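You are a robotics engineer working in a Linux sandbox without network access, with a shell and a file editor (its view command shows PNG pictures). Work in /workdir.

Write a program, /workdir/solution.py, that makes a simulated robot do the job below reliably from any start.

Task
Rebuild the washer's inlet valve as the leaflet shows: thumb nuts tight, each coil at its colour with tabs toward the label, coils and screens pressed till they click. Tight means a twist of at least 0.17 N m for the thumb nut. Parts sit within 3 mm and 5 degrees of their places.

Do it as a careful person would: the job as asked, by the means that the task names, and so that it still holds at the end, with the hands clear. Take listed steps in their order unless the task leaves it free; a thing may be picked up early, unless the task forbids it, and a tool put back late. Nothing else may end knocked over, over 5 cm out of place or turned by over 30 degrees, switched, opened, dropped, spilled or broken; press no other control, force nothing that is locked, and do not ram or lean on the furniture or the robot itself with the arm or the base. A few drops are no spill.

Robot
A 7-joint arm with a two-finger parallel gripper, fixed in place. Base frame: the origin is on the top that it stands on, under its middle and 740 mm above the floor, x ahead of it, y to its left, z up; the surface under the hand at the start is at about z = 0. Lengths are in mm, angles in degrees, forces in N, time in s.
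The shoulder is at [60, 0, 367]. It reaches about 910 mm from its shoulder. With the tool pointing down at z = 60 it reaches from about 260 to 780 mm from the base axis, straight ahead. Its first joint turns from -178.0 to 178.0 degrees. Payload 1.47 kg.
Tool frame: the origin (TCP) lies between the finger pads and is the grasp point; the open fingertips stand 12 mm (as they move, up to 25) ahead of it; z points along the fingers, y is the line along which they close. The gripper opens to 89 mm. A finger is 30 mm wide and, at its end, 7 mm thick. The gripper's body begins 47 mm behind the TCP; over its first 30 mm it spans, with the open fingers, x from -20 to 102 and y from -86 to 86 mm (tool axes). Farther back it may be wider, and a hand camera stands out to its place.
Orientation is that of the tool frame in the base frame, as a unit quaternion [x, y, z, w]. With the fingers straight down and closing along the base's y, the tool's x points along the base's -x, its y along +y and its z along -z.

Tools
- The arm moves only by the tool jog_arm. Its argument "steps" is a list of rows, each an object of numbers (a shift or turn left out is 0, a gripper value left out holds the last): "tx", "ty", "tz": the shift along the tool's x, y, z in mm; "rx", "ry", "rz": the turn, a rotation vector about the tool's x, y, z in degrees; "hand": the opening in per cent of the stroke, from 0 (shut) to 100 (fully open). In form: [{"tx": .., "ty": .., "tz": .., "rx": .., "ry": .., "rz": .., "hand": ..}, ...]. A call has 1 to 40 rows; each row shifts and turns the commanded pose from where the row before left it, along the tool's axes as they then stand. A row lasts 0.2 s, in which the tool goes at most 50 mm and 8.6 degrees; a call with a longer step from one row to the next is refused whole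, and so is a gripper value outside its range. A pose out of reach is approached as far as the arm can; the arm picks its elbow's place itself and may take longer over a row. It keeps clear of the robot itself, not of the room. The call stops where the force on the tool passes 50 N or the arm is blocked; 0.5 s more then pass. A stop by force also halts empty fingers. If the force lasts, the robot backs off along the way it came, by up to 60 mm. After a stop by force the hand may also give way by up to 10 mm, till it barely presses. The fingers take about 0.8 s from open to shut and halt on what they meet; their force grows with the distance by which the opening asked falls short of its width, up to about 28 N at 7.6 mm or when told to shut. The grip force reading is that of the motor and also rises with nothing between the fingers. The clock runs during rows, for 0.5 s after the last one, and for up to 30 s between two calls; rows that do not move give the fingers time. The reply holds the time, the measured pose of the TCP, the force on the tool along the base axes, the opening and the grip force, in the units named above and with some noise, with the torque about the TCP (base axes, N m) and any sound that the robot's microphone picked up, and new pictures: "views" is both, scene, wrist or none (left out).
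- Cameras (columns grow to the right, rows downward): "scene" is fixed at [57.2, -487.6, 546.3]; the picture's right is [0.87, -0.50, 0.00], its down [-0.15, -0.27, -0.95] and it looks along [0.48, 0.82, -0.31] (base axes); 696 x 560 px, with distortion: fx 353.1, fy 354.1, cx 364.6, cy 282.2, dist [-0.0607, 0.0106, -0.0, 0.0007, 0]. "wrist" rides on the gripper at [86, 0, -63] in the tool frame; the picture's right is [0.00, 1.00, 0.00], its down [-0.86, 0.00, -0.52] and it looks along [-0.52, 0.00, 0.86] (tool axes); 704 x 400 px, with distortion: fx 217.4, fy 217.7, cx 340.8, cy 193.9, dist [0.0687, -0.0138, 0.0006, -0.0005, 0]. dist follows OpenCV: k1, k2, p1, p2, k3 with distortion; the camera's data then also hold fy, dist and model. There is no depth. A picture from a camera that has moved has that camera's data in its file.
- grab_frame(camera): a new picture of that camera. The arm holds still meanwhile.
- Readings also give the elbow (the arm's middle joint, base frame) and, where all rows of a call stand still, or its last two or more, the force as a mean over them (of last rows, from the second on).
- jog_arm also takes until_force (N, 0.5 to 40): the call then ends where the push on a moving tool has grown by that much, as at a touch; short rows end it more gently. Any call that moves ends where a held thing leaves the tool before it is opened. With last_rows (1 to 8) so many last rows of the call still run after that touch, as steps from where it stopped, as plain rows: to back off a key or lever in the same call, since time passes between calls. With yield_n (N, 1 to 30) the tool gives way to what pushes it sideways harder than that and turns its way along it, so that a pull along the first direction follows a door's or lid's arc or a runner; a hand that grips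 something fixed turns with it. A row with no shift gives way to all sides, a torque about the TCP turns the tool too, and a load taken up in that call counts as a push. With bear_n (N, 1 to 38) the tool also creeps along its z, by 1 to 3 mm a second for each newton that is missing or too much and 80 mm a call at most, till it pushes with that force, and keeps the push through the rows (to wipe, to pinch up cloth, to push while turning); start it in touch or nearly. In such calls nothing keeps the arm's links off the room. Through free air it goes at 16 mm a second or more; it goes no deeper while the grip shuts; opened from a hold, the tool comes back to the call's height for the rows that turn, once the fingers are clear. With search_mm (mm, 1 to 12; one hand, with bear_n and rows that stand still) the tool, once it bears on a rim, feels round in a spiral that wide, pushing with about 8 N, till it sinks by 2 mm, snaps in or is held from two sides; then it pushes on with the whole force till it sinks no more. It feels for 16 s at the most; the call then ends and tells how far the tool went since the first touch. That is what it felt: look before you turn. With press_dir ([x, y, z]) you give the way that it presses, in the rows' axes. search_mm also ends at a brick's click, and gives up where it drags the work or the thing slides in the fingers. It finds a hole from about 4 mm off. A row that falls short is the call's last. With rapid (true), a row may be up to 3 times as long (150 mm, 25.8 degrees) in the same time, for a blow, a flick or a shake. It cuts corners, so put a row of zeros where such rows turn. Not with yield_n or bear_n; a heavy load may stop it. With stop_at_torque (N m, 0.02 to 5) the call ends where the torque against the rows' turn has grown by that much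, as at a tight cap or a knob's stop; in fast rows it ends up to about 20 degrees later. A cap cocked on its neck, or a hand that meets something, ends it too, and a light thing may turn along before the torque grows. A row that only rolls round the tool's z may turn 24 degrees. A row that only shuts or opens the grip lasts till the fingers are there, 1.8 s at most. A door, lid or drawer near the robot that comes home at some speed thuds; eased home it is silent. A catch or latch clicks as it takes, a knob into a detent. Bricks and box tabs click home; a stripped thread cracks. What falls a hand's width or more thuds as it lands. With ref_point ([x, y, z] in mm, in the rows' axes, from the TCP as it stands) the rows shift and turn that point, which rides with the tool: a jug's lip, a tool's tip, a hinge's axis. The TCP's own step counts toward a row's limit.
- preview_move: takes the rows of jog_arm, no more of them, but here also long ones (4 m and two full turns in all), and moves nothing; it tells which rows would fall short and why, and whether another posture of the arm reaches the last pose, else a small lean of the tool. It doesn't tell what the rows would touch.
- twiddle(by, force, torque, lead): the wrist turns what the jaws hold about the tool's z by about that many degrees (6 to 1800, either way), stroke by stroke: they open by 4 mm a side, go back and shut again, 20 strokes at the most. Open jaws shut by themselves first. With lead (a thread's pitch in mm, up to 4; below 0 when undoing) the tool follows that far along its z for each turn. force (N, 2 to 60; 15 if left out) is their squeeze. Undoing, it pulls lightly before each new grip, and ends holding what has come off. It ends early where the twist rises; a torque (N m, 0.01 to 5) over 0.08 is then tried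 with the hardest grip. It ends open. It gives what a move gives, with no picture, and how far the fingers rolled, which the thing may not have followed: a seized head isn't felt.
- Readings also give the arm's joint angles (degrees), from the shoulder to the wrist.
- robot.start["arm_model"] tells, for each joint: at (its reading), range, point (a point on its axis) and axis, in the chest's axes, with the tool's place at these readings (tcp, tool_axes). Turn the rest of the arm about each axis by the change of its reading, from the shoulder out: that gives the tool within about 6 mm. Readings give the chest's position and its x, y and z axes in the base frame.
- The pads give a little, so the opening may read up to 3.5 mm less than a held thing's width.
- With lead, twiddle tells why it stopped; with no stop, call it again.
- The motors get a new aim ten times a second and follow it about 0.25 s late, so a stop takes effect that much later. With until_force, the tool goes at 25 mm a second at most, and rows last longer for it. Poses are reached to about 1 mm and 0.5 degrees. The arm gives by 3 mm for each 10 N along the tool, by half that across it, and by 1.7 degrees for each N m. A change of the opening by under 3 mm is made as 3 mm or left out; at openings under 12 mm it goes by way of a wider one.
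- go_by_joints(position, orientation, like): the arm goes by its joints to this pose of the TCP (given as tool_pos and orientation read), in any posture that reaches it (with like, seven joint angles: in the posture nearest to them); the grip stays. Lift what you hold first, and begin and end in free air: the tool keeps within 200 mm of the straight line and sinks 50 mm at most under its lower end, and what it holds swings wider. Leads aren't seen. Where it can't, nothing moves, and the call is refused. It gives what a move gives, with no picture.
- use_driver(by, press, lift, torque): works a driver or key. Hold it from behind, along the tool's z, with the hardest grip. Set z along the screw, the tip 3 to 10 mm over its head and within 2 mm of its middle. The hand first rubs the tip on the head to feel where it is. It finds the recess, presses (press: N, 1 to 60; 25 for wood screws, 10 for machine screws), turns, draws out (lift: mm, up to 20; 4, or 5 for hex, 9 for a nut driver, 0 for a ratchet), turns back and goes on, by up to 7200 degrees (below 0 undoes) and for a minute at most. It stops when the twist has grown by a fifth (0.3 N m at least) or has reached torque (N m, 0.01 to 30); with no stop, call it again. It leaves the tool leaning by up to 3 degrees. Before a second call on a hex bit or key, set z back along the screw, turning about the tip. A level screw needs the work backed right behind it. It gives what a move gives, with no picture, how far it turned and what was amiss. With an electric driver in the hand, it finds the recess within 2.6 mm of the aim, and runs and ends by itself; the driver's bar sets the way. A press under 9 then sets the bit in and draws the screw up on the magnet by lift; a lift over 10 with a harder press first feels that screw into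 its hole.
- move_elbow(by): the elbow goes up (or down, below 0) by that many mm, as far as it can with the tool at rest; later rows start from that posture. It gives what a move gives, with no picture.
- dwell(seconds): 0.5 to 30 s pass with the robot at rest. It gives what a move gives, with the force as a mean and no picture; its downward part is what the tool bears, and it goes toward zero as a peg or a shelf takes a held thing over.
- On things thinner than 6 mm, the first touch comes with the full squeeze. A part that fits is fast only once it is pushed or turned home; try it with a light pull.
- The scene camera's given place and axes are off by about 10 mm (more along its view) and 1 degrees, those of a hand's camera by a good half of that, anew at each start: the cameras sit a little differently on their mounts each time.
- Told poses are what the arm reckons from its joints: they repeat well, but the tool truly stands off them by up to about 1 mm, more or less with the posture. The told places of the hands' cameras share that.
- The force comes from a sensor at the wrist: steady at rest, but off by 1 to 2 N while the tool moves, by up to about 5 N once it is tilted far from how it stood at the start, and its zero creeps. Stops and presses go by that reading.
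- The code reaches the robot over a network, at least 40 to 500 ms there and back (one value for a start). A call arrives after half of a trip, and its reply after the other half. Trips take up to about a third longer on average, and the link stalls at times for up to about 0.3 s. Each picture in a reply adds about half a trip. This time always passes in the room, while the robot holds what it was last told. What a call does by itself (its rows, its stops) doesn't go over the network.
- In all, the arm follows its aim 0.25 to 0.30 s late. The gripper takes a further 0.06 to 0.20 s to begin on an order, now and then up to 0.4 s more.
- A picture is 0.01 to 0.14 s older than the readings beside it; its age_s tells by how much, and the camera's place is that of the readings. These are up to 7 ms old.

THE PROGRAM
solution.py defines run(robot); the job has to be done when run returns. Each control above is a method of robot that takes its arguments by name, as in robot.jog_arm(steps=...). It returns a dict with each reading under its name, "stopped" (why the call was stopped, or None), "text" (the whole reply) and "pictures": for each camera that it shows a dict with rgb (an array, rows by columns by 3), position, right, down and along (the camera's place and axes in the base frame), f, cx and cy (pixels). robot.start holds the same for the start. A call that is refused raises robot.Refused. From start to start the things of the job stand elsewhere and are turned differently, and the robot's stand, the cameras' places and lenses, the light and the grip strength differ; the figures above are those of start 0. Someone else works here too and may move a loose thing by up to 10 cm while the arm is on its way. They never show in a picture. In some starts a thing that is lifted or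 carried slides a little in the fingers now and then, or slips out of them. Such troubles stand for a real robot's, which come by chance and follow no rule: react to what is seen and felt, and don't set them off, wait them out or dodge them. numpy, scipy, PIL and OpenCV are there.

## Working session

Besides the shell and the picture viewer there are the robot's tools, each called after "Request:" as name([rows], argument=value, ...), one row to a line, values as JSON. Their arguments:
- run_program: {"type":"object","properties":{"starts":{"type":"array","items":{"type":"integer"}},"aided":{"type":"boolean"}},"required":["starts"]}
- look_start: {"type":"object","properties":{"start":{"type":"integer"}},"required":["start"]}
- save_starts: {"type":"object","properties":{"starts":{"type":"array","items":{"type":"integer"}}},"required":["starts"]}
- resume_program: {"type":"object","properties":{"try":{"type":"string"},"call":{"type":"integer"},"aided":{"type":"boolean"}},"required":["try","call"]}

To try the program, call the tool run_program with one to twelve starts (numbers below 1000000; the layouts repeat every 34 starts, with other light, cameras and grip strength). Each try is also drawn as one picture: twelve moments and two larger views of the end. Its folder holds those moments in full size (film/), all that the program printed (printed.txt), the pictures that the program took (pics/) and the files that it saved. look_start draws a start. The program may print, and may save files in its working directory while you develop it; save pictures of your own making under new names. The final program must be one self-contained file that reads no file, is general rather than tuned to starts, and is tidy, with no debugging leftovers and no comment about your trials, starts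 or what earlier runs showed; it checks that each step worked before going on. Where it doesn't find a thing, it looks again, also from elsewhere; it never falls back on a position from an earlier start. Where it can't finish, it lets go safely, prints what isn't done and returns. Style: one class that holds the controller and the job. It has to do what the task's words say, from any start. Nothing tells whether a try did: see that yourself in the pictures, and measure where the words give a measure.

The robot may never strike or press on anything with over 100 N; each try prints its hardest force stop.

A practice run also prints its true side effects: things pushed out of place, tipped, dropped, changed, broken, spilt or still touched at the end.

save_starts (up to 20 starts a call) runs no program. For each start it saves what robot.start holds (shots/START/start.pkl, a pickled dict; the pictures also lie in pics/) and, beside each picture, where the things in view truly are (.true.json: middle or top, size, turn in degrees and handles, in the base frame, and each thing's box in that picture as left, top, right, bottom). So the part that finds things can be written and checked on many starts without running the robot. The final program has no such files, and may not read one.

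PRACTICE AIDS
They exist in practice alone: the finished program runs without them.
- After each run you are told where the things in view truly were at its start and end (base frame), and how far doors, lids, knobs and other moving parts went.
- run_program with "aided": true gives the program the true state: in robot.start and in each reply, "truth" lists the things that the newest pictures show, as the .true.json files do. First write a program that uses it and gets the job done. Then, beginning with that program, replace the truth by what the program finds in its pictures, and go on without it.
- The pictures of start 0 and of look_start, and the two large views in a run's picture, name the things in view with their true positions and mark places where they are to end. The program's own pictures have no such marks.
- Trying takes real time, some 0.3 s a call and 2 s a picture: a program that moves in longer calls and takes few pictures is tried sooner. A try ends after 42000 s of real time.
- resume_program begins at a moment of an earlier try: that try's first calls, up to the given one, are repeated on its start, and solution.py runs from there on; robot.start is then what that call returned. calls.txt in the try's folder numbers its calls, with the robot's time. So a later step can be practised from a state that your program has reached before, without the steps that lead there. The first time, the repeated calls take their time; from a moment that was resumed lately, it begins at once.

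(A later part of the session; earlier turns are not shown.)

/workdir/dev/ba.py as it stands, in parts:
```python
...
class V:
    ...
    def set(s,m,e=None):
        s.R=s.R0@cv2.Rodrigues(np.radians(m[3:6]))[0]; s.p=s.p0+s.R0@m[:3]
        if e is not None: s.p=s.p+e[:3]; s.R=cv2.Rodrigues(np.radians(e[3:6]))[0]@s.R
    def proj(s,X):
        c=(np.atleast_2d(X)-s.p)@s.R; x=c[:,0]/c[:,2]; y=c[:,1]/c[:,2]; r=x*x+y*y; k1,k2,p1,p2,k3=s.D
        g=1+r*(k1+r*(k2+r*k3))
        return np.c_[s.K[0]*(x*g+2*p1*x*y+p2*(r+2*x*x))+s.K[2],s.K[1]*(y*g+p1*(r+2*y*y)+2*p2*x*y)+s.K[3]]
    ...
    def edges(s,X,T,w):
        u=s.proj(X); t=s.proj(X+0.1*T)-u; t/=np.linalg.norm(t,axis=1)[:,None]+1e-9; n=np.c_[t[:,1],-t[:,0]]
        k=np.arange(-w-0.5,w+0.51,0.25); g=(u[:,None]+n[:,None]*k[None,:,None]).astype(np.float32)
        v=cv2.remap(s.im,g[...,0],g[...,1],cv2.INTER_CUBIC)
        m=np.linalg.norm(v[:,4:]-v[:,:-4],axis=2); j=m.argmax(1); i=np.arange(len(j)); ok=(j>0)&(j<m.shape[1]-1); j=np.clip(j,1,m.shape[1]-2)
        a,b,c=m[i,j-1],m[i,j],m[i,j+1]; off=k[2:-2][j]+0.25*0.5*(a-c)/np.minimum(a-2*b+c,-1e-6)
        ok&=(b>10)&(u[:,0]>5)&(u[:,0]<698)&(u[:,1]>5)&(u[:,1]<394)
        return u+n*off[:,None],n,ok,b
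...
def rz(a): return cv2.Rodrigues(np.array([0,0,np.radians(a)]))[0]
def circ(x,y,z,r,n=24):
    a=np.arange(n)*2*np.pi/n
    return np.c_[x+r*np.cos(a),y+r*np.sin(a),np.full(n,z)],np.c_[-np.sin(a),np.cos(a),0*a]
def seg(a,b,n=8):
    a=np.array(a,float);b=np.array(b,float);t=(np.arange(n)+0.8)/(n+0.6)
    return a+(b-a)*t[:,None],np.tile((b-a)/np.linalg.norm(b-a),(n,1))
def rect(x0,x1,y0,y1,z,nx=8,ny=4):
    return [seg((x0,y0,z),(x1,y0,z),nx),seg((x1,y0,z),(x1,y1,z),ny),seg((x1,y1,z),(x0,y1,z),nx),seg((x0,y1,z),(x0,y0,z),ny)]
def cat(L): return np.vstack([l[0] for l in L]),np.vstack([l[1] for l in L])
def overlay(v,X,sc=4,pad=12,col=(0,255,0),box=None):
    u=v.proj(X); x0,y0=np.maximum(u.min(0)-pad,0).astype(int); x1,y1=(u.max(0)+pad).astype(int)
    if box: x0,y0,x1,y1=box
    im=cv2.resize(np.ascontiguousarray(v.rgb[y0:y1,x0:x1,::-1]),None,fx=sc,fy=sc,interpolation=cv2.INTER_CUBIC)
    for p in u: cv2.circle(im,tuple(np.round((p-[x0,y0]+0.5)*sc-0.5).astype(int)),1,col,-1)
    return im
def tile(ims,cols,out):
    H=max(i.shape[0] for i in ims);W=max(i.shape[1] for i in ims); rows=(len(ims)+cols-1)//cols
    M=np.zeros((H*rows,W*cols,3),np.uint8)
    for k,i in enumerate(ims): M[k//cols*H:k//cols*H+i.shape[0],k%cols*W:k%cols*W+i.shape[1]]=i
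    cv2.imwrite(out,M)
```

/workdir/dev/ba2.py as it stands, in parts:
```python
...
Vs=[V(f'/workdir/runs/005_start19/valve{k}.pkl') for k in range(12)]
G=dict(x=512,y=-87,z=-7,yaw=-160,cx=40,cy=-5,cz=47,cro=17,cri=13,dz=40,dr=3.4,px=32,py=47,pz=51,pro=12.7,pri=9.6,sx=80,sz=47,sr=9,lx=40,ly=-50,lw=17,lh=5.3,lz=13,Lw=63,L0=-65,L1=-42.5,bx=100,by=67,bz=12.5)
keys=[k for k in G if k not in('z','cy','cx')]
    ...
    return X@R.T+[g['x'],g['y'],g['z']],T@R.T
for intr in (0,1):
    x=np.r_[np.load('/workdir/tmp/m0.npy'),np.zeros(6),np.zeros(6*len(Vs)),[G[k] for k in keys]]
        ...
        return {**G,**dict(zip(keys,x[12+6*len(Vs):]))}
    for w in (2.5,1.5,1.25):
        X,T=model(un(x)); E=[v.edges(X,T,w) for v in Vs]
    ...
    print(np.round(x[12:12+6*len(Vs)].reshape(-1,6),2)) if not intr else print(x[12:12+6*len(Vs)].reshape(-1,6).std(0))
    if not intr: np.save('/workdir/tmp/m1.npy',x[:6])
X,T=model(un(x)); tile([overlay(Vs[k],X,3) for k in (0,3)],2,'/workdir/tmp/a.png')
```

View /workdir/tmp/a.png

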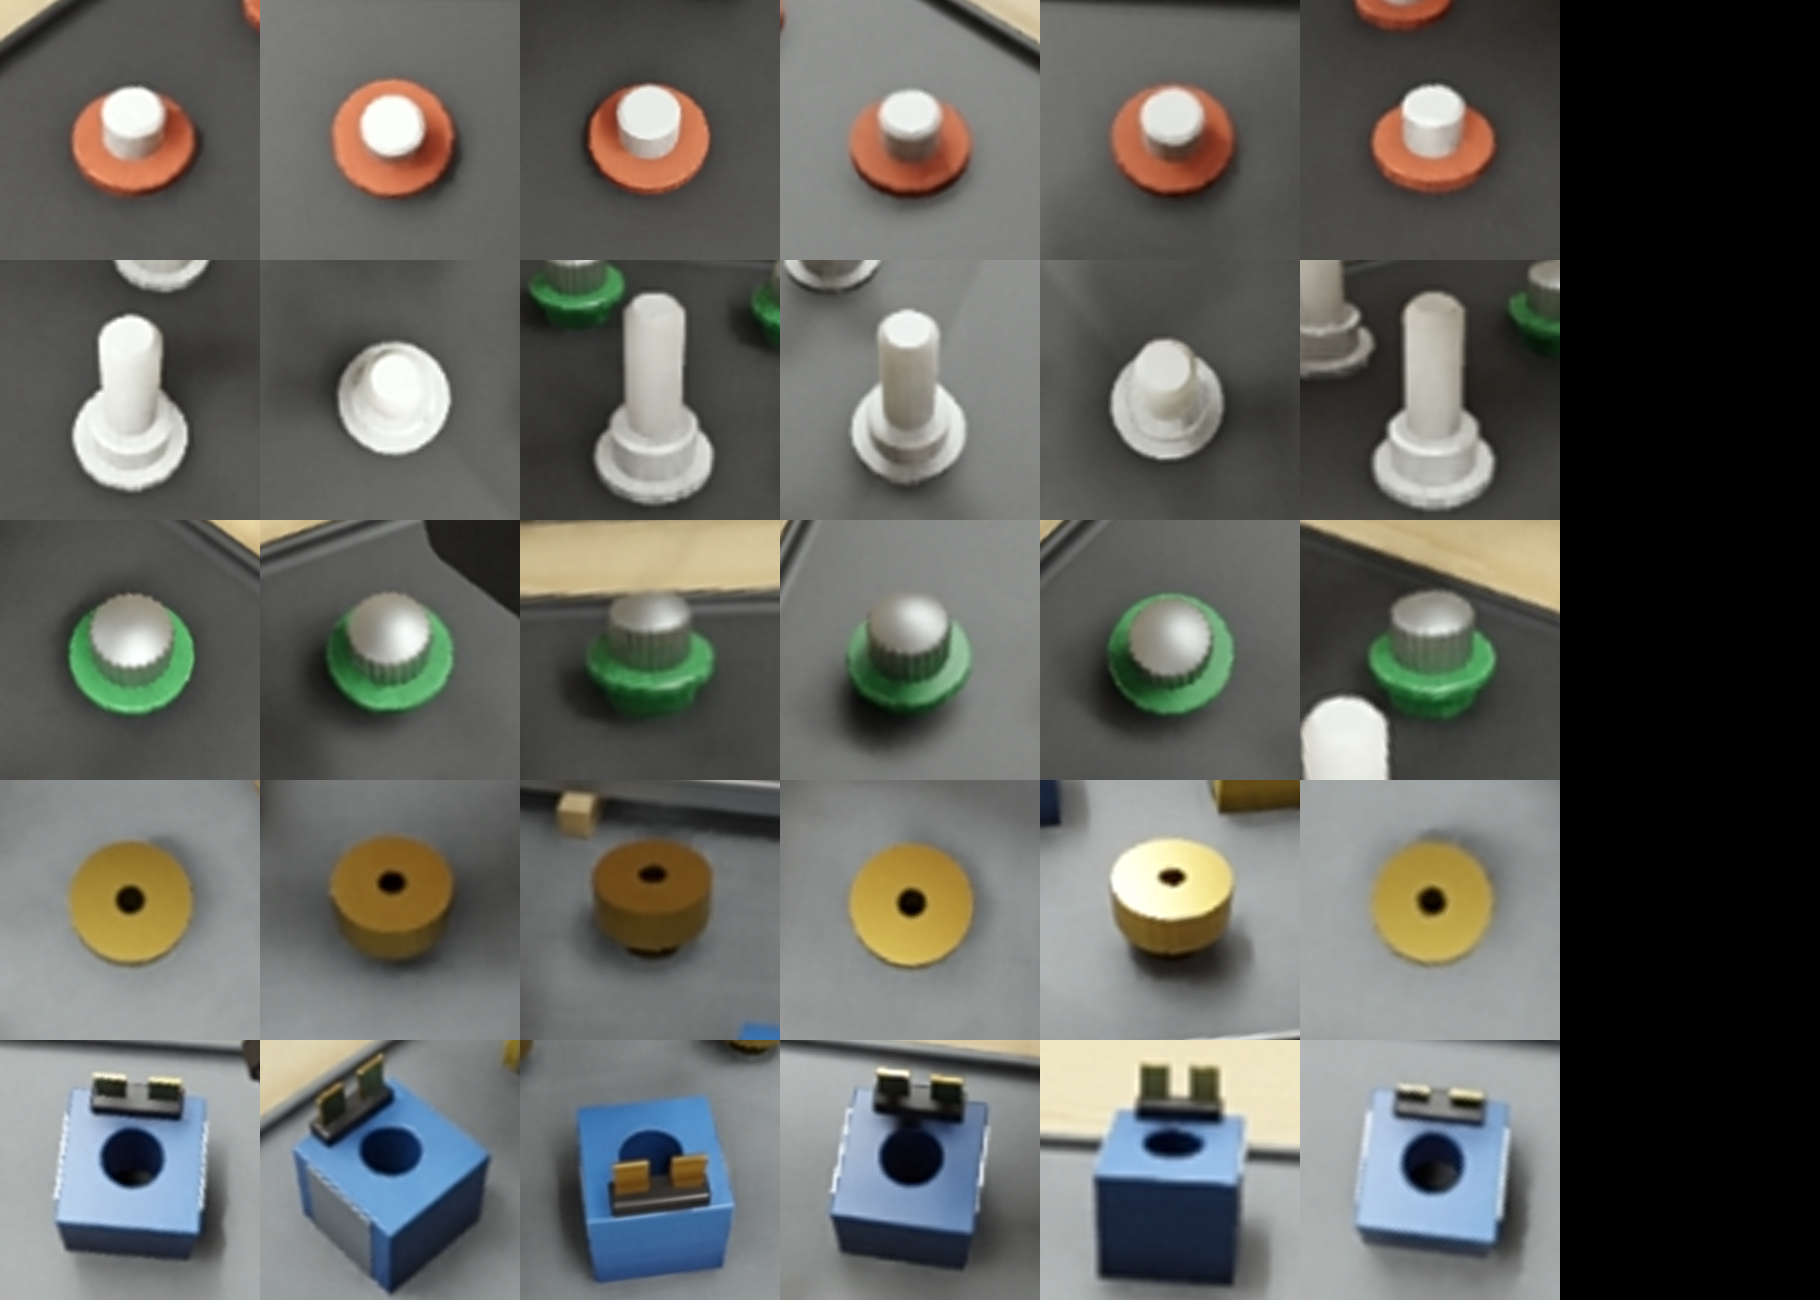

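```bash
cd /workdir/dev; sed -i "s/ly=-50,lw=17,lh=5.3,lz=13,Lw=63,L0=-65,L1=-42.5,bx=100,by=67,bz=12.5/ly=-50.4,lw=17,lh=5.2,lz=12.3,Lw=63,L0=-65.5,L1=-42.7,bx=100,by=67,bz=12/; s/(2.5,1.5,1.25)/(1.5,1.25,1.25)/; s/m0.npy/m1.npy/; s/x=512,y=-87,z=-7,yaw=-160,/x=512.2,y=-87,z=-7,yaw=-160.7,/; s/for intr in (0,1)/for intr in (0,)/" ba2.py; python3 ba2.py | head -2; cat > ba3.py <<'E'
from ba import *
m=np.load('/workdir/tmp/m1.npy')
A=[V(f) for f in sorted(glob.glob('/workdir/runs/00[47]_start19/trayA*.pkl'))]; B=[V(f) for f in sorted(glob.glob('/workdir/runs/00[47]_start19/trayB*.pkl'))]
for v in A+B: v.set(m)
def hidden(prims,X,c,e=0.25):
    d=c-X; h=np.zeros(len(X),bool); d=np.where(np.abs(d)<1e-9,1e-9,d)
    for p in prims:
        if p[0]=='c':
            _,x,y,r,z0,z1=p; o=X[:,:2]-[x,y]; a=(d[:,:2]**2).sum(1); b=(o*d[:,:2]).sum(1); q=b*b-a*((o*o).sum(1)-(r-e)**2); s=np.sqrt(np.maximum(q,0))
            tz=np.sort(np.c_[(z0+e-X[:,2])/d[:,2],(z1-e-X[:,2])/d[:,2]],axis=1)
            h|=(q>0)&(np.maximum(np.maximum((-b-s)/a,tz[:,0]),0)<np.minimum((-b+s)/a,tz[:,1]))
        elif p[0]=='b':
            lo=np.array(p[1::2])+e;hi=np.array(p[2::2])-e; t0=(lo-X)/d;t1=(hi-X)/d
            h|=np.maximum(np.minimum(t0,t1).max(1),0)<np.maximum(t0,t1).min(1)
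    return h
def pts(prims,c):
    L=[]
    for p in prims:
        if p[0]=='c':
            _,x,y,r,z0,z1=p; L+=[circ(x,y,z0,r),circ(x,y,z1,r)]; d=c[:2]-[x,y]; D=np.linalg.norm(d); a=np.arctan2(d[1],d[0]); b=np.arccos(min(1,r/D))
            for s in (-1,1): q=(x+r*np.cos(a+s*b),y+r*np.sin(a+s*b)); L.append(seg((*q,z0),(*q,z1),4))
        elif p[0]=='r': L.append(circ(*p[1:]))
        else:
            _,x0,x1,y0,y1,z0,z1=p; L+=rect(x0,x1,y0,y1,z0,8,6)+rect(x0,x1,y0,y1,z1,8,6)+[seg((x,y,z0),(x,y,z1),4) for x in(x0,x1) for y in (y0,y1)]
    return cat(L)
def fit(name,Vs,poses,G,mk):
    keys=list(G); x=np.r_[np.ravel(poses),[G[k] for k in keys]]; n=len(poses)
    def world(x,i,v):
        g=dict(zip(keys,x[3*n:])); R=rz(x[3*i+2]); t=np.r_[x[3*i:3*i+2],-2.0]; c=(v.p-t)@R; pr=mk(g); X,T=pts(pr,c)
        return X@R.T+t,T@R.T,(pr,X,c)
    x00=x.copy()
    for w in (2,1.5,1.25,1.0):
        E=[]
        for i in range(n):
            for v in Vs:
                X,T,a=world(x,i,v); u,nn,ok,b=v.edges(X,T,w); E.append((i,v,u,nn,ok&~hidden(*a)&(b>14)))
        def f(x): return np.concatenate([((v.proj(world(x,i,v)[0])-u)*nn).sum(1)[ok] for i,v,u,nn,ok in E]+[(x-x00)*0.2])
        r=least_squares(f,x,loss='soft_l1',f_scale=0.3,max_nfev=8); x=r.x
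    print(name,np.round(x[:3*n],1),{k:round(float(v),2) for k,v in zip(keys,x[3*n:])},round(np.median(np.abs(r.fun)),2))
    ims=[]
    for v in (Vs[2],Vs[4],Vs[5],Vs[7]):
        X,T,a=world(x,0,v); im=overlay(v,X[~hidden(*a)],7 if name!='plate' else 3,5); s=min(1,440/max(im.shape)); ims.append(cv2.resize(im,None,fx=s,fy=s,interpolation=cv2.INTER_AREA))
    return ims
ims=fit('dia',A,[(310,36,0),(268,72,0),(352,1,0)],dict(r0=12,z0=3.5,r1=6,z1=13),lambda g:[('c',0,0,g['r0'],0,g['z0']),('c',0,0,g['r1'],g['z0'],g['z1'])])
ims+=fit('tube',A,[(345,79,0),(303,114,0),(388,43,0)],dict(r0=12.3,z0=3,r1=9,z1=12,r2=5.7,z2=39.5),lambda g:[('c',0,0,g['r0'],0,g['z0']),('c',0,0,g['r1'],g['z0'],g['z1']),('c',0,0,g['r2'],g['z1'],g['z2'])])
ims+=fit('screen',A,[(404,101,0),(358,140,0)],dict(r0=9.3,z0=8,r1=12.4,z1=11,r2=8,z2=21.5),lambda g:[('c',0,0,g['r0'],0,g['z0']),('c',0,0,g['r1'],g['z0'],g['z1']),('c',0,0,g['r2'],g['z1'],g['z2'])])
ims+=fit('nut',B,[(698,-205,0),(755,-246,0)],dict(r0=7,z0=7,r1=11.4,z1=17,h=2.6),lambda g:[('c',0,0,g['r0'],0,g['z0']),('c',0,0,g['r1'],g['z0'],g['z1']),('r',0,0,g['z1'],g['h'])])
ims+=fit('coil',B,[(695,-270,-35),(642,-233,-35),(748,-308,-35)],dict(a=13.2,b=14,b2=14,z=25,h=6,tw=9,t0=-13.5,t1=-9,tz=28,tt=36,ta=2.5,tb=8.5),lambda g:[('b',-g['a'],g['a'],-g['b'],g['b2'],0,g['z']),('r',0,0,g['z'],g['h']),('b',-g['tw'],g['tw'],g['t0'],g['t1'],g['z'],g['tz']),('b',g['ta'],g['tb'],-11.7,-10.9,g['tz'],g['tt']),('b',-g['tb'],-g['ta'],-11.7,-10.9,g['tz'],g['tt'])])
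ims+=fit('plate',B,[(758,-180,-35)],dict(a=93,b=17,z0=8,z1=9.7,z2=16,t=1.5,h=9.7,s=3.6,p=40,q=80),lambda g:[('b',-g['a'],g['a'],-g['b'],g['b'],g['z0'],g['z1']),('b',-g['a'],g['a'],-g['b'],-g['b']+g['t'],g['z1'],g['z2']),('b',-g['a'],g['a'],g['b']-g['t'],g['b'],g['z1'],g['z2'])]+[('r',i*g['p'],0,g['z1'],g['h']) for i in(-1,0,1)]+[('r',i*g['q'],0,g['z1'],g['s']) for i in(-1,1)])
tile(ims[0:2]+ims[4:6]+ims[8:10]+ims[12:14]+ims[16:20]+ims[20:24],4,'/workdir/tmp/a.png')
E
time python3 ba3.py
```

```text
mount [ 1.37  1.48  0.83  0.03  0.02 -0.14] intr [-0. -0.  0. -0.  0. -0.] mad 0.14263396616027468
{'x': 512.23, 'y': -86.99, 'z': -7.0, 'yaw': -160.67, 'cx': 40.0, 'cy': -5.0, 'cz': 47.11, 'cro': 17.09, 'cri': 13.49, 'dz': 40.26, 'dr': 3.75, 'px': 31.99, 'py': 47.1, 'pz': 50.22, 'pro': 12.2, 'pri': 9.84, 'sx': 79.98, 'sz': 47.16, 'sr': 9.03, 'lx': 39.84, 'ly': -50.17, 'lw': 17.02, 'lh': 5.28, 'lz': 14.69, 'Lw': 62.62, 'L0': -65.17, 'L1': -42.93, 'bx': 99.91, 'by': 66.02, 'bz': 13.1}
dia [310.   36.5  -0.  268.1  72.    0.  352.    1.    0. ] {'r0': 12.05, 'z0': 3.73, 'r1': 5.98, 'z1': 12.05} 0.24
tube [345.6  78.5  -0.  303.6 114.1  -0.  387.6  42.9  -0. ] {'r0': 12.46, 'z0': 3.08, 'r1': 9.03, 'z1': 11.33, 'r2': 5.46, 'z2': 38.38} 0.23
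screen [404.2 101.3   0.  358.3 140.   -0. ] {'r0': 8.34, 'z0': 9.57, 'r1': 12.59, 'z1': 9.58, 'r2': 7.67, 'z2': 19.74} 0.24
nut [ 698.  -204.9   -0.   755.1 -245.6   -0. ] {'r0': 6.12, 'z0': 7.87, 'r1': 11.6, 'z1': 16.83, 'h': 2.56} 0.22
coil [ 694.7 -269.9  -35.5  641.7 -232.1  -35.5  747.6 -307.8  -35.5] {'a': 13.44, 'b': 13.85, 'b2': 13.68, 'z': 23.89, 'h': 6.0, 'tw': 8.83, 't0': -13.65, 't1': -8.61, 'tz': 27.84, 'tt': 35.65, 'ta': 2.06, 'tb': 8.21} 0.29
plate [ 758.5 -180.5  -35.5] {'a': 92.98, 'b': 16.58, 'z0': 7.99, 'z1': 9.19, 'z2': 15.27, 't': 1.42, 'h': 10.04, 's': 3.42, 'p': 40.11, 'q': 80.38} 0.26
real	0m16.078s
user	0m24.468s
sys	0m0.088s
```

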